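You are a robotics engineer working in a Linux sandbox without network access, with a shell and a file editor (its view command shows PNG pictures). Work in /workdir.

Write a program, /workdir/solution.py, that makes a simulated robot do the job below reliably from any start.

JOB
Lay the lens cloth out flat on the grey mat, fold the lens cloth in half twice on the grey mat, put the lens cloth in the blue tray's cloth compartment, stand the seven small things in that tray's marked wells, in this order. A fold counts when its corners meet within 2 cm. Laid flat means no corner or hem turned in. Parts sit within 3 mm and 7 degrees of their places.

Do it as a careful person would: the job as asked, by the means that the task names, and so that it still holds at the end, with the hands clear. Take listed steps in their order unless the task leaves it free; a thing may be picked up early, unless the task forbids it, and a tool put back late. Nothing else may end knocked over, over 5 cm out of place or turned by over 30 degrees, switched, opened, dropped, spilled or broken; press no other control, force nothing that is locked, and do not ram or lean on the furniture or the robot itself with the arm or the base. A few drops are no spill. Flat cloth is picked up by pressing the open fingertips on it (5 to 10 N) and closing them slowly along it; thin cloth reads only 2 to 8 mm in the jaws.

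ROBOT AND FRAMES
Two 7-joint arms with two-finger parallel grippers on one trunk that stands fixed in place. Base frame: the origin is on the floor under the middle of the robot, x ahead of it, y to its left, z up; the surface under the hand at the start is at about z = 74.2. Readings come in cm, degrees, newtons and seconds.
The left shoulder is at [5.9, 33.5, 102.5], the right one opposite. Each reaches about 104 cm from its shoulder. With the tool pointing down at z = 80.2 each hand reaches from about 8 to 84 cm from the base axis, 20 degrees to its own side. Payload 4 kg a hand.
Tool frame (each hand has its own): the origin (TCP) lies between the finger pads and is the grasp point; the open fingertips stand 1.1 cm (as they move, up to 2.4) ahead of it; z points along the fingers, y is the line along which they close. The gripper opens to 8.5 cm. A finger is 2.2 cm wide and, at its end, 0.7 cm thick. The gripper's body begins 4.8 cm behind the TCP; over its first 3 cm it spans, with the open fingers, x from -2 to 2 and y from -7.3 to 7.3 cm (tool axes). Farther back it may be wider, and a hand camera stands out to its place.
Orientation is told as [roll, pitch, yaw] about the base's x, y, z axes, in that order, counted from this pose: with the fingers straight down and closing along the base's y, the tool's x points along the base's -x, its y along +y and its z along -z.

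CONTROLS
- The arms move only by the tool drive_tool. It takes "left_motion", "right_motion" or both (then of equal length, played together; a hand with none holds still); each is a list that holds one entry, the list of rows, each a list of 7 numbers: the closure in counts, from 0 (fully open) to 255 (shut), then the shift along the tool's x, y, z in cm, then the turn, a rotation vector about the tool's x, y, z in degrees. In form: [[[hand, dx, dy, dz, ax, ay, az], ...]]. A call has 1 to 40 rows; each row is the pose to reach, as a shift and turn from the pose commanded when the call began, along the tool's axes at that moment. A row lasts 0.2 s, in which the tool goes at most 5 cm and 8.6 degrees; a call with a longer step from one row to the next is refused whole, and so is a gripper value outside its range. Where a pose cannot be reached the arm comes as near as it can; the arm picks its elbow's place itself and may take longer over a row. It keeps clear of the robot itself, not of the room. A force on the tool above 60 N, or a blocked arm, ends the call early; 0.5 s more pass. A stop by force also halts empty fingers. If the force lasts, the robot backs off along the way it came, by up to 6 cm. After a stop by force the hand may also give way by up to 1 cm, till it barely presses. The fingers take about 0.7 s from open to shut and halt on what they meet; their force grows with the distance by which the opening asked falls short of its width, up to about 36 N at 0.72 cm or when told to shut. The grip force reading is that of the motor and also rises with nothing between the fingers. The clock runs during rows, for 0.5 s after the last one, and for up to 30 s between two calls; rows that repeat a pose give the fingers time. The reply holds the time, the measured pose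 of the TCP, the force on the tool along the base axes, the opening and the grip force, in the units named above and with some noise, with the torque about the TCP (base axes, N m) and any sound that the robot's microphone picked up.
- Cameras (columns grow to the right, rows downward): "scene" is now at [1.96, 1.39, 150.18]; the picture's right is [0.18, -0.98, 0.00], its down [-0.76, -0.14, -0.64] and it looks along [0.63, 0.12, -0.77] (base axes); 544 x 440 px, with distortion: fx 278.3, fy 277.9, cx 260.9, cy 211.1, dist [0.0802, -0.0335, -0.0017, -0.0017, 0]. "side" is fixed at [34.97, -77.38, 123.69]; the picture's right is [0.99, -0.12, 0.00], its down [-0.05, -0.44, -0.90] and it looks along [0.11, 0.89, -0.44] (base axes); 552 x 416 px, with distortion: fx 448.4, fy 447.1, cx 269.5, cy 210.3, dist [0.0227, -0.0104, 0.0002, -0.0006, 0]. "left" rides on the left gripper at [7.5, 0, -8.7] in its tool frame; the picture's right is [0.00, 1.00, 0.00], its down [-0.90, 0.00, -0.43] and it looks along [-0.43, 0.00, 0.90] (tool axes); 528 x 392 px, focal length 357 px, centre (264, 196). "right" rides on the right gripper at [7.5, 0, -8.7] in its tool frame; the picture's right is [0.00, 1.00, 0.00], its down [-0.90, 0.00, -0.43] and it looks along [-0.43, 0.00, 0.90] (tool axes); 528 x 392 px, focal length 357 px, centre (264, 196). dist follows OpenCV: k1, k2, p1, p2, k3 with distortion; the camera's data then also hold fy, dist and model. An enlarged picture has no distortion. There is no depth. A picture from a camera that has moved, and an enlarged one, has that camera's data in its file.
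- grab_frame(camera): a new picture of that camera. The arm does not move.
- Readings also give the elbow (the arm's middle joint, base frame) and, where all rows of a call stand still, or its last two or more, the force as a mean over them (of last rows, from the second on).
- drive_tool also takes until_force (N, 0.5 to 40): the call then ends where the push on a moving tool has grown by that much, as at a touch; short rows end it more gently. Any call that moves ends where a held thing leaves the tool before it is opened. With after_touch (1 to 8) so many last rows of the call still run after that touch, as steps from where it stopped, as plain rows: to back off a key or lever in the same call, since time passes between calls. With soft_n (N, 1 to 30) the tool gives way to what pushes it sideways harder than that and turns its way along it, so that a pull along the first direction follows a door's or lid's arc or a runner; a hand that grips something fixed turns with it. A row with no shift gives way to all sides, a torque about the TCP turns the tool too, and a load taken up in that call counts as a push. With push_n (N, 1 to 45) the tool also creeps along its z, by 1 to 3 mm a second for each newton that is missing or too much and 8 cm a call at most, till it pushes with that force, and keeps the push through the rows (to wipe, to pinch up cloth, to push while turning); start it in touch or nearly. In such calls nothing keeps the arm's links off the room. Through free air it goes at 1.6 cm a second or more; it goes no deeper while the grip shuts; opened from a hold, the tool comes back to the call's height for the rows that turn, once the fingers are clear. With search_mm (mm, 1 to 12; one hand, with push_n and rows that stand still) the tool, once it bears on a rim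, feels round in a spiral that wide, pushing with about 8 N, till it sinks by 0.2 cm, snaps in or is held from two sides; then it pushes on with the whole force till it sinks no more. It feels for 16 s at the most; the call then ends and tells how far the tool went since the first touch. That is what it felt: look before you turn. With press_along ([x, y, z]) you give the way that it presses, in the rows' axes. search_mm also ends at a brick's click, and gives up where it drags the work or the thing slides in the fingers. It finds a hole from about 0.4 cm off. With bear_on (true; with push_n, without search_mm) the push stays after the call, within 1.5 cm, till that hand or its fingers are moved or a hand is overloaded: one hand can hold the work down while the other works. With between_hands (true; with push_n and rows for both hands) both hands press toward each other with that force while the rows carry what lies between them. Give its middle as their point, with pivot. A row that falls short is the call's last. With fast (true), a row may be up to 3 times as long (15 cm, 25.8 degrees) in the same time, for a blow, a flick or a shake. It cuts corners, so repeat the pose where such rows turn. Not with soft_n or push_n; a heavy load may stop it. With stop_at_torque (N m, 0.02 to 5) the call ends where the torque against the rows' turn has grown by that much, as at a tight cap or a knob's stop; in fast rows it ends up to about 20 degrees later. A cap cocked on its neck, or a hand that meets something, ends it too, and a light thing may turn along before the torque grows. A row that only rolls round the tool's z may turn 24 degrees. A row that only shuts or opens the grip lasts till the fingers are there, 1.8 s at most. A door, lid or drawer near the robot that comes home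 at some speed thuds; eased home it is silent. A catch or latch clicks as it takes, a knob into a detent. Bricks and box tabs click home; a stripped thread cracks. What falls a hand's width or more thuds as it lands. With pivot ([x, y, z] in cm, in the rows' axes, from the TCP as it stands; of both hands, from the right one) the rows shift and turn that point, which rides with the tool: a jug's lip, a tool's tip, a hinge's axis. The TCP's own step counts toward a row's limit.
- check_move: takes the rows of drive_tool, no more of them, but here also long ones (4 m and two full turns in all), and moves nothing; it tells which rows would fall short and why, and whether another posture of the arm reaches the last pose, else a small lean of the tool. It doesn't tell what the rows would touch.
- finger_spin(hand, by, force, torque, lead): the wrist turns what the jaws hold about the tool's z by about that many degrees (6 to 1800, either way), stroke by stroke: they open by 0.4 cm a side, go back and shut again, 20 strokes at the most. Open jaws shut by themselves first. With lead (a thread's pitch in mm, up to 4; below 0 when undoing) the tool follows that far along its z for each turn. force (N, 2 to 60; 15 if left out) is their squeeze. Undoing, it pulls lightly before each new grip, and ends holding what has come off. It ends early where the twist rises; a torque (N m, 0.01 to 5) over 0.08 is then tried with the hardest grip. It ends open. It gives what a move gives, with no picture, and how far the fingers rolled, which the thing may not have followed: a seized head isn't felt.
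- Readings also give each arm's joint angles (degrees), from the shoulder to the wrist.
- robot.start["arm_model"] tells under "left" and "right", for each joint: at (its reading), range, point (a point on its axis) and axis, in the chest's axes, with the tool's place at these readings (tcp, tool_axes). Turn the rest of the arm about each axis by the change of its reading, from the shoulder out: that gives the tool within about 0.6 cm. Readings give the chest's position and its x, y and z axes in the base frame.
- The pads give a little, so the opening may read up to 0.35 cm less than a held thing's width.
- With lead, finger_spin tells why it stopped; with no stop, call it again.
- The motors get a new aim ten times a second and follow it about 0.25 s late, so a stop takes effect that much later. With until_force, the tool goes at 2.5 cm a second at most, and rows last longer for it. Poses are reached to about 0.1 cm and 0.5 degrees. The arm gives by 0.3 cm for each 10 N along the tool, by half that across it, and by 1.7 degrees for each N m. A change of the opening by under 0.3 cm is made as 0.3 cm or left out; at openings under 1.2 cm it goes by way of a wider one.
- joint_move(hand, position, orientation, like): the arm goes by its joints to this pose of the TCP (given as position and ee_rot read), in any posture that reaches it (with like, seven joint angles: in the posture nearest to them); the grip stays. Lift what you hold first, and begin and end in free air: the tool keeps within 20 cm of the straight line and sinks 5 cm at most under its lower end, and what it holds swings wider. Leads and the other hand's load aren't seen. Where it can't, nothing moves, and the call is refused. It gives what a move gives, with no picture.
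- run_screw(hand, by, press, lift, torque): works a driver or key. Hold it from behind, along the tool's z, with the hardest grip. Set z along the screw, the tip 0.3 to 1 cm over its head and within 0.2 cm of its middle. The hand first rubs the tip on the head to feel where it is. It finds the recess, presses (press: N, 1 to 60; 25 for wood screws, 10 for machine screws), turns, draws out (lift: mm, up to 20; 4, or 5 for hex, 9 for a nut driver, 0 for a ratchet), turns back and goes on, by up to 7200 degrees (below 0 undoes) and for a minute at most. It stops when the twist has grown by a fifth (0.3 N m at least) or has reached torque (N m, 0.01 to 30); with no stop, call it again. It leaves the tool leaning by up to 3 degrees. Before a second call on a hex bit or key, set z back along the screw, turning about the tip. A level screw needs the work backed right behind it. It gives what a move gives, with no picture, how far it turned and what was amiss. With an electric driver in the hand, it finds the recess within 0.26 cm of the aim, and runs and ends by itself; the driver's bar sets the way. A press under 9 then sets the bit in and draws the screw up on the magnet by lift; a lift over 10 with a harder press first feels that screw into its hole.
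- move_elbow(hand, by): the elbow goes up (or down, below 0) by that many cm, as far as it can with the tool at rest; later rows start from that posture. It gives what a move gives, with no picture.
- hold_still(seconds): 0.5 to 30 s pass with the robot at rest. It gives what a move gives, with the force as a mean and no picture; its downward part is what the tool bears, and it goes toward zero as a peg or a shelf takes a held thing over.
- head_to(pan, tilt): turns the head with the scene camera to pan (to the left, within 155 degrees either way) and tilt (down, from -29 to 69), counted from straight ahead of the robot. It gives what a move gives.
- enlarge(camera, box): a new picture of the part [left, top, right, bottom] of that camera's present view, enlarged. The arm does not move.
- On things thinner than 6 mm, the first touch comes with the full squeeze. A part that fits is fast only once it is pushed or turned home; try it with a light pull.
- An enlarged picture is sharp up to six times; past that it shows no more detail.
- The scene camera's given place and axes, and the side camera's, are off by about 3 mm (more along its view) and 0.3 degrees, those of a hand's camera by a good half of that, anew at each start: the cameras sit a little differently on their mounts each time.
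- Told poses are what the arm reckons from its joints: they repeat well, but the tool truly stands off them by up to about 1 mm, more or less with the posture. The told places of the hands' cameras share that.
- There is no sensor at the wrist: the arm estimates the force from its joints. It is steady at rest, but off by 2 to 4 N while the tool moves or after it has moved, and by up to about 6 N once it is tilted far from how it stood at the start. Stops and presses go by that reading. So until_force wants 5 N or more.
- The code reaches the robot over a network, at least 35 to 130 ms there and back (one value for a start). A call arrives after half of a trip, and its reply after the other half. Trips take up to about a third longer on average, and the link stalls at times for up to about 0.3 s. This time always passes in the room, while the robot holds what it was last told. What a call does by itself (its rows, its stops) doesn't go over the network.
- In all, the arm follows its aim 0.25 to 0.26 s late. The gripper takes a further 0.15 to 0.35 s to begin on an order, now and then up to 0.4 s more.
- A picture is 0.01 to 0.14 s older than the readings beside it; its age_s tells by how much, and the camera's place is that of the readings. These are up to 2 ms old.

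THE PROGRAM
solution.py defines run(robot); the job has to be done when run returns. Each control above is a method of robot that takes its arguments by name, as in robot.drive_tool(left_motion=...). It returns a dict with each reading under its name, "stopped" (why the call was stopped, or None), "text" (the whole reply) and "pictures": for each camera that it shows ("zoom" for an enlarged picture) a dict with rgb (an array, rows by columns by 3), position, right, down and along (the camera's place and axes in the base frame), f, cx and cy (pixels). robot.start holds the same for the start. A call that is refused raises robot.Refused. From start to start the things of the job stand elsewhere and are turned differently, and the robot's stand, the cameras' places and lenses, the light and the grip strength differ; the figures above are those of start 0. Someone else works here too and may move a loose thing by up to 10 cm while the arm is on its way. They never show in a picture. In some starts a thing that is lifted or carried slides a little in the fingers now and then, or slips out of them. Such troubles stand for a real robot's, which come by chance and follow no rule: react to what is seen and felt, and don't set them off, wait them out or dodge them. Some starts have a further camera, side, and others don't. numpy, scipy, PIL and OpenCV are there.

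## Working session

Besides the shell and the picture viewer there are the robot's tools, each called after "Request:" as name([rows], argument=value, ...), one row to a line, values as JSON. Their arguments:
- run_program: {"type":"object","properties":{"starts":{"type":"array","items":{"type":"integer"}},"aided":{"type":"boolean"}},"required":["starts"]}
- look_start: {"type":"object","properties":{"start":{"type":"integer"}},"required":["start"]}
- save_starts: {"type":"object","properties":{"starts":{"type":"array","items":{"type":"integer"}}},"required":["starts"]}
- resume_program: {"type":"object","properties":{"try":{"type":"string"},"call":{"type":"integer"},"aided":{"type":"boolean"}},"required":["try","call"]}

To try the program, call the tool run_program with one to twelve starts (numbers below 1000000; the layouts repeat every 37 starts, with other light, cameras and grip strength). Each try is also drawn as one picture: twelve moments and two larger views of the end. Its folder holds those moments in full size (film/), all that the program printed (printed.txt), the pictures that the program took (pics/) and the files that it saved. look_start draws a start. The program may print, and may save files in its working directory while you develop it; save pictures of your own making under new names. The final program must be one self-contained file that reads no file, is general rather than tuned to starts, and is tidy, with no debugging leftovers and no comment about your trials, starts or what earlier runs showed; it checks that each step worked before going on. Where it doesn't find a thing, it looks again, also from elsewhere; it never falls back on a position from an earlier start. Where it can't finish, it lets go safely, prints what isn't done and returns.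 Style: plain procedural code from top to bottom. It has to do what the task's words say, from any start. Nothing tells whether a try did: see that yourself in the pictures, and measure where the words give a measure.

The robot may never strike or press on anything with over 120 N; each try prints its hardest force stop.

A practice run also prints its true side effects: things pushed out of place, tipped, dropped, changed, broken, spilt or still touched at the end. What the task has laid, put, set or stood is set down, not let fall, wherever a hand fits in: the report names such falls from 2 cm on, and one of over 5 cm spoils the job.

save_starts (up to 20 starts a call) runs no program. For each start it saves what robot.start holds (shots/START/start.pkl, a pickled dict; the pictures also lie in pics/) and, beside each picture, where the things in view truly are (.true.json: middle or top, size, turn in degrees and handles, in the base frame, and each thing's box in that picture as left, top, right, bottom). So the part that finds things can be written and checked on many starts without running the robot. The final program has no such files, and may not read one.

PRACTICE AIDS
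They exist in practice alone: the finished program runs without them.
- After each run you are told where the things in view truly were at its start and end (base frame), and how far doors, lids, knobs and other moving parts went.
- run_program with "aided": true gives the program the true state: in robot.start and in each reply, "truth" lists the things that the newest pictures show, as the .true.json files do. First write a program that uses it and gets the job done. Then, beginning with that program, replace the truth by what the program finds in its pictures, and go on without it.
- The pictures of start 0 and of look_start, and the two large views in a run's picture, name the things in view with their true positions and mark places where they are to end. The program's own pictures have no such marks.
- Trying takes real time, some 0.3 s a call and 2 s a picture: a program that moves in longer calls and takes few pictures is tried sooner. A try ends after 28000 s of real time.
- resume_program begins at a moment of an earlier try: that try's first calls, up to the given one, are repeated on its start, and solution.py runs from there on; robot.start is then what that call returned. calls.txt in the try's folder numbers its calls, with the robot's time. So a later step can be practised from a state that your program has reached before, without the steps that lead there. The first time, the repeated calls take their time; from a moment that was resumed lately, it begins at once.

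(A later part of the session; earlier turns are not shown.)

```bash
cd /workdir; cat dev/cloth.py
```

```text
# ---------------------------------------------------------------- the cloth: seeing it

def see_cloth():
    """The cloth from above: a mask, its points, its outline and its share of the open size; None if unseen."""
    park()
    for aim in ((0, 8), (0, 40), (0, -30), (0, 8)):
        S["scene"] = photo("scene")
        grid = level_grid(on_bench(5, 0), 65, MAT_TOP, 0.5)
        mask = largest(sample(S["scene"], pinkness(S["scene"]), grid) > 0.5)
        if mask.sum() > 200:
            break
        turn_head(on_bench(*aim))
    else:
        return None
    low, high = grid[mask].min(0), grid[mask].max(0)
    grid = level_grid((low + high) / 2, max(high - low) / 2 + 4, MAT_TOP + 0.2, CELL)
    pic = zoom("scene", S["scene"], [vec(x, y, MAT_TOP) for x in (low[0] - 3, high[0] + 3)
                                     for y in (low[1] - 3, high[1] + 3)])
    mask = ndimage.binary_fill_holes(largest(sample(pic, pinkness(pic), grid) > 0.5))
    edge = max(cv2.findContours(mask.astype(np.uint8), cv2.RETR_EXTERNAL, cv2.CHAIN_APPROX_NONE)[0], key=len)[:, 0]
    points = grid[mask][:, :2]
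    inner = ndimage.binary_erosion(mask, iterations=2).astype(np.float32)
    light = np.log(sample(pic, pic["tone"].sum(-1), grid) + 0.02)
    light = cv2.GaussianBlur(light * inner, (0, 0), 1.5) / (cv2.GaussianBlur(inner, (0, 0), 1.5) + 1e-6)
    relief = 100 * np.maximum(np.hypot(*np.gradient(light)) / CELL * inner - 0.05, 0)
    return dict(pic=pic, mask=mask, grid=grid, points=points, outline=grid[edge[:, 1], edge[:, 0], :2],
                relief=relief[mask], middle=points.mean(0), share=len(points) * CELL ** 2 / CLOTH_SIDE ** 2)


def cloth_tips(cloth):
    """Tips of the outline: their place, the direction into the cloth, their angle and how creased they look."""
    outline, points, tips = cloth["outline"], cloth["points"], []
    near = [points[np.linalg.norm(points - p, axis=1) < 4.5] for p in outline]
    angles = np.array([len(n) for n in near]) * CELL ** 2 / (math.pi * 4.5 ** 2) * 360
    for k in np.argsort(angles):
        if angles[k] < 140 and all(norm(outline[k] - t["p"]) > 6 for t in tips):
            creased = cloth["relief"][np.linalg.norm(points - outline[k], axis=1) < 8].mean()
            tips.append(dict(p=outline[k], inward=unit(near[k].mean(0) - outline[k]), angle=angles[k], creased=creased))
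    return tips


def frame_round(cloth):
    """The corners of the least rectangle round the cloth, keyed by their signs along the bench's x and y."""
    corners = cv2.boxPoints(cv2.minAreaRect(cloth["outline"].astype(np.float32))).astype(float)
    local = from_bench(corners)
    local -= local.mean(0)
    first = np.argmax(local.sum(1))
    order = np.argsort([(heading(q) - heading(local[first]) + 1) % 360 for q in local])
    return dict(zip(((1, 1), (-1, 1), (-1, -1), (1, -1)), corners[order]))


def corner_gaps(cloth):
    return {k: np.linalg.norm(cloth["outline"] - c, axis=1).min() for k, c in frame_round(cloth).items()}


def frame_size(cloth):
    c = frame_round(cloth)
    return vec(norm(c[1, 1] - c[-1, 1]), norm(c[1, 1] - c[1, -1]))


def side_middle(frame, side):
    return np.mean([c for k, c in frame.items() if np.dot(k, side) > 0], axis=0)


def side_flaws(cloth, side):
    """How creased the cloth looks along one side, and how much is missing at that side's corners."""
    frame = frame_round(cloth)
    middle = side_middle(frame, side)
    strip = (middle - cloth["points"]) @ unit(middle - cloth["middle"]) < 6
    return cloth["relief"][strip].mean() + sum(gap for k, gap in corner_gaps(cloth).items() if np.dot(k, side) > 0)


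def is_flat(cloth):
    return cloth["share"] > 0.945 and min(frame_size(cloth)) > 29.1 and max(corner_gaps(cloth).values()) < 1.3


# ---------------------------------------------------------------- the cloth: handling it

def press_height(opening, lean):
    """The TCP's height when the fingertips rest on the cloth."""
    a = math.radians(norm(lean))
    return MAT_TOP + 0.13 + tip_ahead(opening) * math.cos(a) + 1.0 * math.sin(a)


def corner_pose(spot, lean, opening):
    """The TCP's place when the lower corners of the leaning fingertips touch the cloth at spot."""
    a = math.radians(norm(lean))
    return vec(spot + (1.05 * math.cos(a) - tip_ahead(opening) * math.sin(a)) * unit(lean), press_height(opening, lean))


def plan_pinch(hand, xy, closing, partner=None, turn=0.0, aside=0.0):
    """A pose to pinch at xy, closing near the given heading, with the wrist tilted aside from the partner hand."""
    p, plans = vec(xy, 76.5), []
    for off in (0, 15, -15, 30, -30, 45, -45, 60, -60, 75, -75, 90):
        for flip in (0, 180):
            yaw = wrist_yaw(hand, p, closing + off - 90 + flip)
            wanted = aside and aside * toward(yaw) @ unit(partner - xy)
            leans = [a * toward(yaw) for a in sorted(range(-40, 41, 2), key=lambda a: abs(a - wanted))]
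            lean = next((a for a in leans if not overreach(hand, p + 2 * UP, a)), None)
            if lean is None or abs(swing(hand, p, yaw)) > WRIST_SWING:
                continue
            cost = abs(off) + 1.5 * norm(lean - wanted * toward(yaw)) + aside + max(abs(swing(hand, p, yaw + turn)) - 135, 0)
            cost += 200 * max(1 - gripper_gap(p, tool_axes(yaw, lean), PINCH_OPENING, obstacles()), 0)
            cost += 100 * max(-21.3 - from_bench(xy)[0], 0)
            if partner is not None and toward(yaw) @ unit(partner - xy) < -0.3:
                cost += 30 + 10 * max(27 - norm(partner - xy), 0)
            plans.append(dict(xy=xy, yaw=yaw, lean=lean, cost=cost))
    return min(plans, key=lambda plan: plan["cost"], default=dict(cost=1e4))


def hover(plans, opening):
    """Brings the hands from above to just over their planned places."""
    move({h: [dict(p=vec(pos(h)[:2], max(pos(h)[2], 92))),
              dict(p=vec(plan["xy"], 92), yaw=plan["yaw"], lean=plan["lean"], opening=opening)]
          for h, plan in plans.items()})
    move({h: [dict(p=vec(plan["xy"], 78.5), lean=plan["lean"])] for h, plan in plans.items()}, rest=1)


def pinch(plans, opening=PINCH_OPENING):
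    """Presses the open fingertips on the cloth, shuts them and lifts a little; tells which hands hold it."""
    hover(plans, opening)
    move({h: [dict(p=vec(plan["xy"], press_height(opening, plan["lean"]) + 0.1), step=1)] for h, plan in plans.items()})
    play({h: [(pos(h), axes(h), g) for g in (opening,) * 4 + (0,)] for h in plans}, push_n=8)
    move({h: [dict(p=pos(h) + 3 * UP, step=1.5)] for h in plans}, rest=2)
    return holding(plans)


def holding(hands):
    return [h for h in hands if width(h) > 0.06]


def let_go(hands):
    """Lowers the hands to the mat, opens them and lifts them clear."""
    move({h: [dict(p=vec(pos(h)[:2], 77.5), step=2)] for h in hands})
    move({h: [dict(opening=4)] for h in hands}, rest=3)
    move({h: [dict(p=pos(h) + 10 * UP, step=3)] for h in hands})


def easy_yaw(hand, p, yaw):
    """The nearest yaw that the wrist can keep at p."""
    turned = swing(hand, p, yaw)
    return yaw - turned + np.clip(turned, -WRIST_SWING, WRIST_SWING)


def lay(ends, way, path):
    """Lays the hanging cloth down along way; path holds (distance short of each hand's end, height) pairs."""
    def stop(h, back, z):
        p = vec(ends[h] - back * way, z)
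        return dict(p=p, step=2.5, lean=(0, 0), yaw=easy_yaw(h, p, attitude(h)[0]))

    move({h: [stop(h, *path[0])] for h in ends}, rest=3)
    move({h: [stop(h, *point) for point in path[1:]] for h in ends})
    let_go(ends)


def lay_with_one(hand):
    """Lifts the cloth right off the bench with one hand and draws it out slantwise over the mat."""
    here = from_bench(pos(hand))
    stops = [vec(on_bench(here[0] + 2, here[1] - 4 * np.sign(here[1])), 88), vec(on_bench(0.7 * here[0], 0), 106)]
    go(hand, *[dict(p=p, step=3, lean=(0, 0), yaw=easy_yaw(hand, p, attitude(hand)[0])) for p in stops])
    way = toward(S["yaw"] + 50)
    lay({hand: S["mat"] + 17 * way}, way, ((42, 118), (40, 110), (31, 99), (19, 88), (8, 80), (0, 77.5)))
    return -way


def lay_with_two(plans, turn, way, end):
    """Lifts the cloth by two pinches, swings them square to the bench, stretches it and lays it down."""
    middle, line = (pos("left") + pos("right"))[:2] / 2, (pos("left") - pos("right"))[:2]
    span, across = norm(line) - 1, toward(S["yaw"] + 90)
    routes = {h: [] for h in HANDS}
    for t in np.linspace(0, 1, 6):
        for h in HANDS:
            xy = middle + t * (S["mat"] - middle) + SIDE[h] * span / 2 * toward(heading(line) + t * turn)
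            p = vec(xy, 97 + 11 * min(2 * t, 1))
            routes[h].append(dict(p=p, step=3, lean=(0, 0), yaw=easy_yaw(h, p, plans[h]["yaw"] + t * turn)))
    move(routes, rest=2)
    if len(holding(HANDS)) == 2:
        move({h: [dict(p=vec(S["mat"] + SIDE[h] * min(span + 12, 35) / 2 * across, 108), step=0.5)] for h in HANDS},
             until_force=5)
        span = norm(pos("left") - pos("right")) - 0.6
    ends = {h: on_bench(way * end, SIDE[h] * min(span, 32) / 2) for h in HANDS}
    lay(ends, way * toward(S["yaw"]), ((38, 105), (36, 100), (27, 92), (16, 84), (7, 79), (0, 77.5)))
    return -way * toward(S["yaw"])


def plan_press(hand, xy, partner, shift):
    """A pose to press shut fingertips on the cloth at xy and to draw them along by shift."""
    places = [vec(xy, 76.7), vec(xy + shift, 76.7)]

    def cost(yaw):
        gap = min(gripper_gap(p, tool_axes(yaw, lean_to_reach(hand, p)), 0, obstacles()) for p in places)
        turned = max(abs(swing(hand, p, yaw)) for p in places)
        return abs(wrap(yaw - heading(partner - xy))) + 200 * max(1 - gap, 0) + 9 * max(turned - 150, 0)

    yaw = min((wrist_yaw(hand, places[0], heading(partner - xy) + off) for off in range(-90, 91, 30)), key=cost)
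    lean = max((lean_to_reach(hand, p + 2 * UP) for p in places), key=norm)
    return dict(xy=xy - 2.4 * np.radians(lean), yaw=yaw, lean=lean, shift=shift, cost=cost(yaw) + 2 * norm(lean))


def drag(spots, shifts):
    """Presses both hands' shut fingertips on the cloth and draws it along the mat."""
    options = [{h: plan_press(h, spots[k], spots[1 - k], shifts[k]) for k, h in enumerate(pair)}
               for pair in (HANDS, HANDS[::-1])]
    plans = min(options, key=lambda plans: sum(p["cost"] for p in plans.values()) + 30 * max(21 - arms_apart(plans), 0))
    hover(plans, 0)
    for h in HANDS:
        go(h, dict(p=pos(h) - 4 * UP, step=0.5), until_force=5)
    move({h: [dict(p=pos(h) - 0.1 * UP), dict(p=pos(h) + vec(plan["shift"], -0.1), step=1)] for h, plan in plans.items()})
    move({h: [dict(p=pos(h) + 10 * UP)] for h in HANDS})


def drag_side(cloth, side, least):
    """Draws one side (a sign along the bench's x or y) outward to its place on the mat, and by least at any rate."""
    frame = frame_round(cloth)
    keys = [k for k in frame if np.dot(k, side) > 0]
    spots = [spot_inside(cloth, frame[k], 1.2) for k in keys]
    out = np.mean([from_bench(frame[k]) @ side for k in keys])
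    reach = min(max(CLOTH_SIDE / 2, out + least), MAT_HALF + (2 if side[0] else 1))
    goals = [on_bench(*(reach * vec(side) + (CLOTH_SIDE / 2 + 0.2) * (vec(k) - side))) for k in keys]
    shifts = [goal - frame[k] for k, goal in zip(keys, goals)]
    line = unit(spots[0] - spots[1])
    sideways = (shifts[0] + shifts[1]) / 2 @ line
    drag(spots, [s - (sideways - np.clip(sideways, -0.3 * least, 0.3 * least)) * line for s in shifts])


def spot_inside(cloth, corner, margin):
    """The point nearest to corner that lies that far inside the outline."""
    inner = cloth["grid"][ndimage.distance_transform_edt(cloth["mask"]) * CELL > margin][:, :2]
    return inner[np.argmin(np.linalg.norm(inner - corner, axis=1))]


# ---------------------------------------------------------------- the cloth: laying it out flat

def plan_two(cloth, trailing, attempt):
    """The best two tips to take, one of them on the side that trailed: the ends of a hem if one shows."""
    pairs, options = list(itertools.permutations(cloth_tips(cloth), 2)), []
    last = (cloth["outline"] @ trailing).max()
    widest = max(pairs, key=lambda pair: norm(pair[0]["p"] - pair[1]["p"]), default=())
    diagonal = [t["p"] for t in widest if norm(widest[0]["p"] - widest[1]["p"]) > 34]
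    for a, b in pairs:
        line = a["p"] - b["p"]
        length, turn = norm(line), wrap(S["yaw"] + 90 - heading(line))
        behind = sorted(last - t["p"] @ trailing for t in (a, b))
        if length < 20 or abs(turn) > 105 or behind[0] > (5 if cloth["share"] < 0.6 else 40):
            continue
        body = left_of(unit(line)) * np.sign((cloth["middle"] - a["p"]) @ left_of(line))
        hem = ((cloth["outline"] - a["p"]) @ body).min() > (-5 if diagonal else -3.3) and length < 33.5
        grips = {}
        for h, tip in (("left", a), ("right", b)):
            xy = tip["p"] + (3.1, 3.7, 2.7)[attempt % 3] * tip["inward"]
            closing = heading(body) + (0, 0, 90)[attempt % 3] + (0 if hem else 45)
            apex = all(norm(tip["p"] - p) > 9 for p in diagonal) if diagonal else last - tip["p"] @ trailing < 5
            if hem and apex and (0.36 if diagonal else 0.42) < cloth["share"] < 0.58 and tip["angle"] > 68 and length > 23.5:
                xy, closing = xy + 5 * tip["inward"], heading(tip["inward"]) + 90
            elif hem and cloth["share"] > 0.6 and (length < 27.5 or tip["creased"] > 4):
                xy = xy + 2 * body
            grips[h] = (xy, closing)
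        for aside in (0, 20):
            plans = {h: plan_pinch(h, *grips[h], grips[OTHER[h]][0], turn, aside) for h in HANDS}
            cost = sum(plan["cost"] for plan in plans.values()) / 8
            if cost < 30 and arms_apart(plans) > 16.5 and norm(grips["left"][0] - grips["right"][0]) > 14:
                cost += sum(t["angle"] / 25 + min(t["creased"], 12) / 3 for t in (a, b)) + abs(turn) / 20
                cost += behind[0] / 2 + behind[1] / 4 + (1.5 * abs(length - 30) - 25 if hem else abs(length - 33))
                way = -1 if hem and toward(heading(body) + turn) @ toward(S["yaw"]) > 0 else 1
                end = 17 if hem else np.clip(60 - norm(S["mat"]), 4, 12)
                options.append(dict(plans=plans, turn=turn, way=way, end=end, cost=cost))
                break
    return min(options, key=lambda option: option["cost"], default=None)


def plan_one(cloth, pull, attempt):
    """A hand and a pinch near the end of the cloth that lies farthest along pull."""
    options = []
    for tip in cloth_tips(cloth):
        for inset in (3.2, 4.5, 6.5):
            xy = tip["p"] + (inset + attempt % 3 * 0.6) * tip["inward"]
            for h in S["hands"]:
                plan = plan_pinch(h, xy, heading(tip["inward"]) + (45, -45, 90)[attempt % 3])
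                cost = plan["cost"] / 8 + inset - (tip["p"] - cloth["middle"]) @ pull + tip["angle"] / 20
                options.append((cost + norm(xy - SHOULDER[h][:2]) / 10, h, plan))
    return min(options, key=lambda option: option[0])[1:]


def is_in_place(cloth):
    frame = frame_round(cloth)
    turn = wrap(heading(frame[1, 1] - frame[-1, 1]) - S["yaw"])
    return abs(turn) < 6 and abs(from_bench(np.array(list(frame.values())))).max() < MAT_HALF - 0.8


def smooth_out(cloth, trailing):
    """Draws a nearly open cloth away from its flawed sides, which rolls out what is tucked under them."""
    tried, ahead = [], trailing @ toward(S["yaw"])
    for _ in range(8):
        short, off = CLOTH_SIDE - 0.3 - frame_size(cloth), from_bench(cloth["middle"])
        if is_flat(cloth) and is_in_place(cloth):
            break
        options = []
        for side in ((1, 0), (-1, 0), (0, 1), (0, -1)):
            missing, flaws = max(np.abs(side) @ short, 0), side_flaws(cloth, -vec(side))
            if is_flat(cloth):
                options.append((-off @ side, side, 1.0))
            elif side not in tried and (missing > 0.5 or max(corner_gaps(cloth).values()) > 1.3 and flaws > 2.5):
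                if missing < 2 or flaws > 2.5 or side[0] * ahead > 0 or side[1]:
                    options.append((2 * missing + min(flaws, 6) / 2 + 2 * side[0] * ahead, side, 2 * missing + 3))
        if not options:
            break
        _, side, length = max(options)
        before = cloth["share"]
        drag_side(cloth, vec(side), length)
        cloth = see_cloth()
        if cloth is None or cloth["share"] < 0.68:
            break
        tried, ahead = [side] + (tried if cloth["share"] < before + 0.015 else []), ahead * (not side[0])
    return cloth


def lay_flat(trailing):
    """Works the cloth open until it lies flat and square on the mat; gives its last view, or None."""
    best, attempt, missed = 0.0, 0, False
    for _ in range(24):
        cloth = see_cloth()
        if cloth and cloth["share"] > 0.68 and max(frame_size(cloth)) < 33 and not missed:
            cloth = smooth_out(cloth, trailing)
        if cloth is None or is_flat(cloth) and is_in_place(cloth):
            return cloth
        attempt, best = (0, cloth["share"]) if cloth["share"] > best + 0.02 else (attempt + 1, best)
        on_mat = abs(from_bench(cloth["middle"])[1]) < 15
        two = on_mat and plan_two(cloth, trailing, attempt)
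        pull = trailing if on_mat else unit(S["mat"] - cloth["middle"])
        plans = two["plans"] if two else dict([plan_one(cloth, pull, attempt)])
        missed = len(pinch(plans)) < len(plans)
        if missed:
            let_go(plans)
        else:
            trailing = lay_with_two(plans, two["turn"], two["way"], two["end"]) if two else lay_with_one(*plans)
    return None
```

```bash
cd /workdir; cat dev/see.py
```

```text
# ---------------------------------------------------------------- the small things and the tray: seeing them

BLOCK_TOP = 77.4
TRAY_FLOOR = 74.4
WELL_FLOOR = 74.8
TRAY_HALF = np.array([15.4, 10.4])
COMPARTMENT = (-5.2, 0.0)
BLOCK_MIDDLE = (9.78, 0.0)
BLOCK_HALF = (5.15, 9.87)
BOX, BLOCK = "cover glass box", "block of wells"
# Per thing: its wells (x, y in the tray), the TCP's height over its foot when held, its width there,
# and its parts from the top down, each a colour and rings of (height, radius).
THINGS = {
    BOX: dict(wells=((7.03, 6.78), (7.03, 0.95)), grip=5.7, across=1.8, parts=(("green", ((0, 1), (5, 1))),)),
    "air blower": dict(wells=((12.2, 6.5),), grip=5.8, across=4.5, parts=(
        ("black", ((6.7, 0.58), (10.4, 0.2))),
        ("orange", ((0, 1.9), (0.4, 2.25), (3.6, 2.25), (5, 2.0), (6.1, 1.3), (6.7, 0.6))))),
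    "lens fluid bottle": dict(wells=((12.2, -0.41),), grip=5.9, across=3.3, parts=(
        ("red", ((6.8, 0.9), (8.1, 0.9), (9.2, 0.4))), ("white", ((0, 1.65), (5.6, 1.65), (6.6, 0.8))))),
    "swab tube": dict(wells=((12.2, -6.81),), grip=5.9, across=2.4, parts=(
        ("white", ((7.5, 1.28), (9, 1.28))), ("yellow", ((0, 1.2), (7.5, 1.2))))),
    "lens brush": dict(wells=((7.02, -7.9),), grip=6.2, across=1.3, parts=(
        ("brown", ((7, 0.5), (7.8, 0.68), (8.8, 0.35))), ("grey", ((0, 0.64), (7, 0.64))))),
    "pen torch": dict(wells=((7.02, -3.99),), grip=7.6, across=1.95, parts=(
        ("black", ((6.6, 0.97), (8.2, 0.97))), ("black", ((0, 0.8), (6.6, 0.8))))),
}
# Per colour: its tone, and how far its hue and its brightness may stray.
COLOURS = {"green": ((0.38, 0.7, 0.5), 0.17, 0.6), "orange": ((0.76, 0.33, 0.2), 0.17, 0.6),
           "red": ((0.8, 0.26, 0.24), 0.17, 0.6), "yellow": ((0.76, 0.62, 0.23), 0.22, 0.6),
           "white": ((0.95, 0.95, 0.95), 0.13, 0.35), "grey": ((0.5, 0.51, 0.53), 0.11, 0.3),
           "brown": ((0.29, 0.26, 0.24), 0.11, 0.3), "black": ((0.17, 0.17, 0.17), 0.13, 0.5),
           "blue": ((0.25, 0.4, 0.75), 0.28, 0.8), "dark": ((0.33, 0.33, 0.33), 0.13, 0.5)}


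def in_tray(x, y):
    return S["tray"][:2] + x * toward(S["tray"][2]) + y * toward(S["tray"][2] + 90)


def from_tray(p):
    d = np.asarray(p)[..., :2] - S["tray"][:2]
    return np.stack([d @ toward(S["tray"][2]), d @ toward(S["tray"][2] + 90)], -1)


def ground(p):
    """The height of what a thing rests on: the table, the mat, the block or the folded cloth in the tray."""
    z = np.where(abs(from_bench(p)).max(-1) < MAT_HALF, MAT_TOP, TABLE_TOP)
    if "tray" not in S:
        return z
    q = from_tray(p)
    return np.where((abs(q) > TRAY_HALF).any(-1), z, np.where(q[..., 0] > 4.6, BLOCK_TOP, TRAY_FLOOR + 0.7))


def is_open_bench(p, margin):
    """Whether places lie behind the table's front edge and that far from the tray."""
    off_tray = (abs(from_tray(p)) > TRAY_HALF + margin).any(-1) if "tray" in S else True
    return off_tray & (from_bench(p)[..., 0] > -22)


def shade(tone):
    """Two measures of hue and one of brightness."""
    r, g, b = np.moveaxis(np.log(np.asarray(tone, np.float32) + 0.05), -1, 0)
    return np.stack([r - g, b - g, np.maximum(r, g)], -1)


def shaded(pic):
    """The picture with "shade", evened out for the camera's exposure by the table and the mat."""
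    grid = level_grid(on_bench(8, 8), 60, TABLE_TOP, 1.0)
    seen = sample(pic, pic["tone"][..., 1], grid, np.nan) * np.where(ground(grid) > TABLE_TOP, WHITE_OVER_MAT[1], 1)
    seen = seen[np.isfinite(seen) & is_open_bench(grid, 3)]
    return {**pic, "shade": shade(cv2.GaussianBlur(pic["tone"], (0, 0), 0.6) / (np.percentile(seen, 60) if len(seen) else 1))}


def shades_at(pic, points):
    return sample(pic, pic["shade"], points, (np.nan,) * 3)


def likeness(shades, colour):
    tone, hue, light = COLOURS[colour]
    return np.nan_to_num(np.exp(-0.5 * (((shades - shade(tone)) / np.float32([hue, hue, light])) ** 2).sum(-1)))


def edge_strength(pic, points, outs, gap):
    step = np.linalg.norm(shades_at(pic, points - gap * outs) - shades_at(pic, points + gap * outs), axis=-1)
    return np.nan_to_num(step / (step + 0.25))


def turned(yaw):
    return Rot.from_euler("z", yaw, degrees=True).as_matrix()


def footprint(kind):
    if kind == BOX:
        return np.array([(2.2, 0.9), (-2.2, 0.9), (-2.2, -0.9), (2.2, -0.9)])
    return np.array([toward(a) for a in range(0, 360, 15)])


def part_corners(kind, rings):
    return np.array([(r * x, r * y, z) for z, r in rings for x, y in footprint(kind)])


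def all_corners(kind):
    return np.vstack([part_corners(kind, rings) for _, rings in THINGS[kind]["parts"]])


def resting(kind, xy, R):
    """A thing turned by R that rests on the bench with its middle over xy."""
    if kind == BLOCK:
        return dict(kind=kind, xy=vec(xy), R=R, foot=vec(xy, BLOCK_TOP), stands=True)
    corners = all_corners(kind)
    foot = vec(xy - R[:2, 2] * corners[:, 2].max() / 2, ground(xy) - (corners @ R[2]).min())
    return dict(kind=kind, xy=vec(xy), R=R, foot=foot, stands=R[2, 2] > 0.9)


def along_loop(corners, view):
    """Evenly spaced points round a convex loop, and the ways out of it there as seen along view."""
    loop = np.r_[corners, corners[:1]]
    steps = np.cross(np.diff(loop, axis=0), unit(view))
    lengths = np.linalg.norm(steps, axis=1) + 1e-9
    at = np.interp(np.arange(0.2, lengths.sum(), 0.4), vec(0, np.cumsum(lengths)), range(len(loop)))
    k = at.astype(int)
    points, outs = loop[k] + (at - k)[:, None] * (loop[k + 1] - loop[k]), steps[k] / lengths[k, None]
    return points, outs * np.sign(((points - corners.mean(0)) * outs).sum(1, keepdims=True))


def block_outline(block):
    """The edges of the block's top: its border and the rims of its wells."""
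    def loop(corners):
        return along_loop(block["foot"] + np.c_[corners, np.zeros(len(corners))] @ block["R"].T, UP)

    rims = []
    for kind, thing in THINGS.items():
        shape = np.sign(footprint(BOX)) * (0.95, 2.25) if kind == BOX else footprint(kind) * (thing["parts"][-1][1][1][1] + 0.07)
        rims += [loop(shape + well - BLOCK_MIDDLE) for well in thing["wells"]]
    points, outs = np.concatenate(rims, axis=1)
    border, beyond = loop(np.sign(footprint(BOX)) * BLOCK_HALF)
    return [("dark", points, -outs), ("dark", border, beyond), ("blue", border, -beyond)]


def outline_of(thing, pic):
    """Per part: its colour, points along its outline as the camera sees it, and the ways out of it there."""
    if thing["kind"] == BLOCK:
        return block_outline(thing)
    nearer, parts = [], []
    for colour, rings in THINGS[thing["kind"]]["parts"]:
        corners = thing["foot"] + part_corners(thing["kind"], rings) @ thing["R"].T
        uv = project(pic, corners).astype(np.float32)
        hull = cv2.convexHull(uv, returnPoints=False)[:, 0]
        points, outs = along_loop(corners[hull], corners.mean(0) - pic["position"])
        shown = [all(cv2.pointPolygonTest(h, q.tolist(), False) < 0 for h in nearer) for q in project(pic, points)]
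        nearer.append(uv[hull])
        if any(shown):
            parts.append((colour, points[shown], outs[shown]))
    return parts


def match(thing, pic, shifts, gap):
    """How well the picture shows the thing when moved by each shift: from 0 to 1."""
    scores = []
    for colour, points, outs in outline_of(thing, pic):
        points = points + shifts[:, None]
        like = likeness(shades_at(pic, points - max(gap, 0.25) * outs), colour)
        scores.append(((like + like.mean(1, keepdims=True)) / 2 * edge_strength(pic, points, outs, gap)).mean(1))
    return np.prod(np.array(scores) + 0.02, axis=0) ** (1 / len(scores))


def best_place(kind, views, xy, turns, half, cell):
    """The resting place near xy, with one of the turns, that fits the views best."""
    shifts, found = level_grid((0, 0), half, 0, cell).reshape(-1, 3), []
    for R in turns:
        scores = np.mean([match(resting(kind, xy, R), pic, shifts, max(0.8 * cell, 0.1)) for pic in views], axis=0)
        near = np.linalg.norm(shifts - shifts[scores.argmax()], axis=1) < 3 * cell
        weights = np.maximum(scores - 0.95 * scores.max(), 0) * near
        found.append((scores.max(), xy + weights @ shifts[:, :2] / weights.sum(), R))
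    score, xy, R = max(found, key=lambda f: f[0])
    return dict(resting(kind, xy, R), score=score)


def refined(thing, views):
    """The thing with its place and turn fitted closely."""
    kind, fitted = thing["kind"], thing
    for half, cell, spin in ((0.6, 0.15, 2.0), (0.25, 0.05, 0.5)):
        spins = [0] if thing["stands"] and kind not in (BOX, BLOCK) else spin * np.arange(-4, 5) / (1 + 3 * (kind == BLOCK))
        fitted = best_place(kind, views, fitted["xy"], [turned(a) @ fitted["R"] for a in spins], half, cell)
    return dict(fitted, score=thing["score"], fit=fitted["score"])


def stances(kind, standing):
    """The turns in which a thing may stand, or lie."""
    yaws = range(0, 180, 12) if kind == BOX else [0] if standing else range(0, 360, 10)
    return [turned(yaw) @ Rot.from_euler("x", 0 if standing else 90, degrees=True).as_matrix() for yaw in yaws]


def likely_spots(kind, pic, middle, half):
    """Places on the bench over which the picture shows the thing's main colour against the bench's own."""
    colour = next(c for c, _ in THINGS[kind]["parts"][::-1] if c != "white")
    grid = level_grid(middle, half, 0, 0.4)
    grid[..., 2] = ground(grid) + 1.5
    shades = shades_at(pic, grid)
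    light = np.nan_to_num(shades[..., 2])
    odd = abs(light - ndimage.median_filter(light, 11)) / 0.25 + np.nan_to_num(np.ptp(shades[..., :2], axis=-1))
    weight = cv2.GaussianBlur(likeness(shades, colour) * np.minimum(odd, 1) * (from_bench(grid)[..., 0] > -22), (0, 0), 1.5)
    spots = []
    while len(spots) < 8 and weight.max() > 0.1:
        spots.append(grid[np.unravel_index(weight.argmax(), weight.shape)][:2])
        weight[np.linalg.norm(grid[..., :2] - spots[-1], axis=-1) < 3.5] = 0
    return spots


def scene_view(xy, half):
    turn_head(xy)
    return shaded(zoom("scene", S["scene"], [level_grid(xy, half, z, 2 * half) for z in (TABLE_TOP, 80)]))


def sightings(kind, pic, middle, half):
    """Poses in which the scene camera's picture may show the thing."""
    found, eye = [], pic["position"]
    for spot in likely_spots(kind, pic, middle, half):
        rise = 6.0 if kind == "lens fluid bottle" else 1.5
        under = spot + (eye[:2] - spot) * rise / (eye[2] - TABLE_TOP)
        found.append(best_place(kind, [pic], under, stances(kind, True), 3.6, 0.3))
    if sum(t["score"] > 0.28 for t in distinct(found)) < len(THINGS[kind]["wells"]):
        for spot in likely_spots(kind, pic, middle, half):
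            found.append(best_place(kind, [pic], spot, stances(kind, False), 4.4, 0.4))
    return found


def distinct(things):
    """The sightings from the best down, without those that lie on a better one."""
    kept = []
    for thing in sorted(things, key=lambda t: -t["score"]):
        if all(norm(thing["xy"] - other["xy"]) > 2.5 for other in kept):
            kept.append(thing)
    return kept


def survey(kinds, thorough=False):
    """Looks over the bench from the head for these loose things and notes the best sighting of each."""
    park()
    seen = []
    for k, area in enumerate(((-3, 38), (0, 0), (28, 38), (28, 0), (28, -38), (0, -45))):
        pic = scene_view(on_bench(*area), 23)
        seen += [t for kind in set(kinds) for t in sightings(kind, pic, on_bench(*area), 23)
                 if t["score"] > 0.16 and all(norm(t["xy"] - u["xy"]) > 3.3 for u in S["stowed"])]
        S["loose"] = [t for kind in set(kinds) for t in distinct(t for t in seen if t["kind"] == kind)[:kinds.count(kind)]]
        if not thorough and sum(t["score"] > 0.255 for t in S["loose"]) == len(kinds):
            break
    return distinct(t for t in seen if t["kind"] == kinds[0])


def fit_tray(views, half):
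    """Fits the tray's pose, from near the one that is noted, to the edges of its block; tells whether it fits."""
    turns = [turned(S["tray"][2] + a) for a in np.arange(-3 * half, 3.1 * half, 1.0)]
    blocks = [refined(best_place(BLOCK, [pic], in_tray(*BLOCK_MIDDLE), turns, half, 0.25), [pic]) for pic in views]
    if min(b["score"] for b in blocks) < 0.17 or norm(blocks[0]["xy"] - blocks[-1]["xy"]) > 1.2:
        return False
    way = unit(sum(b["R"][:2, 0] for b in blocks))
    S["tray"] = vec(np.mean([b["xy"] for b in blocks], axis=0) - BLOCK_MIDDLE[0] * way, heading(way))
    return True


def find_tray():
    """Finds the blue tray from the head; its block of wells is at the end that shows least blue."""
    park()
    for area in ((-1, -32), (15, -32), (-1, -45), (0, 0)):
        pic, grid = scene_view(on_bench(*area), 26), level_grid(on_bench(*area), 30, BLOCK_TOP - 1, 0.25)
        blue = (likeness(shades_at(pic, grid), "blue") > 0.3) & (abs(from_bench(grid)[..., 0] - 3) < 25.5)
        points = grid[largest(ndimage.binary_dilation(blue, iterations=2)) & blue][:, :2]
        if len(points) > 500:
            middle, size, turn = cv2.minAreaRect(points.astype(np.float32))
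            way = toward(turn + 90 * (size[1] > size[0]))
            S["tray"] = vec(middle, heading(way * np.sign((middle - points.mean(0)) @ way)))
            if fit_tray([pic], 2.0):
                return True
    return False


def balls_of(thing):
    """Balls (x, y, z, radius) that fill a thing."""
    rings = np.array(sorted(ring for _, rings in THINGS[thing["kind"]]["parts"] for ring in rings))
    heights = np.linspace(0.8, rings[-1, 0] - 0.4, 10)
    local = np.array([(x, 0, z) for x in ((-1.3, 0, 1.3) if thing["kind"] == BOX else (0,)) for z in heights])
    return np.c_[thing["foot"] + local @ thing["R"].T, np.interp(local[:, 2], *rings.T)]


def obstacles(save=None):
    """Balls for the tray's near wall and for all small things, save one that is about to be taken."""
    things = [t for t in S["loose"] + S["stowed"] if save is None or norm(t["xy"] - save["xy"]) > 2]
    wall = [vec(in_tray(x, 10.2), 76.6, 0.8) for x in np.arange(-15, 15.1)]
    return np.vstack([wall] + [balls_of(t) for t in things])
```

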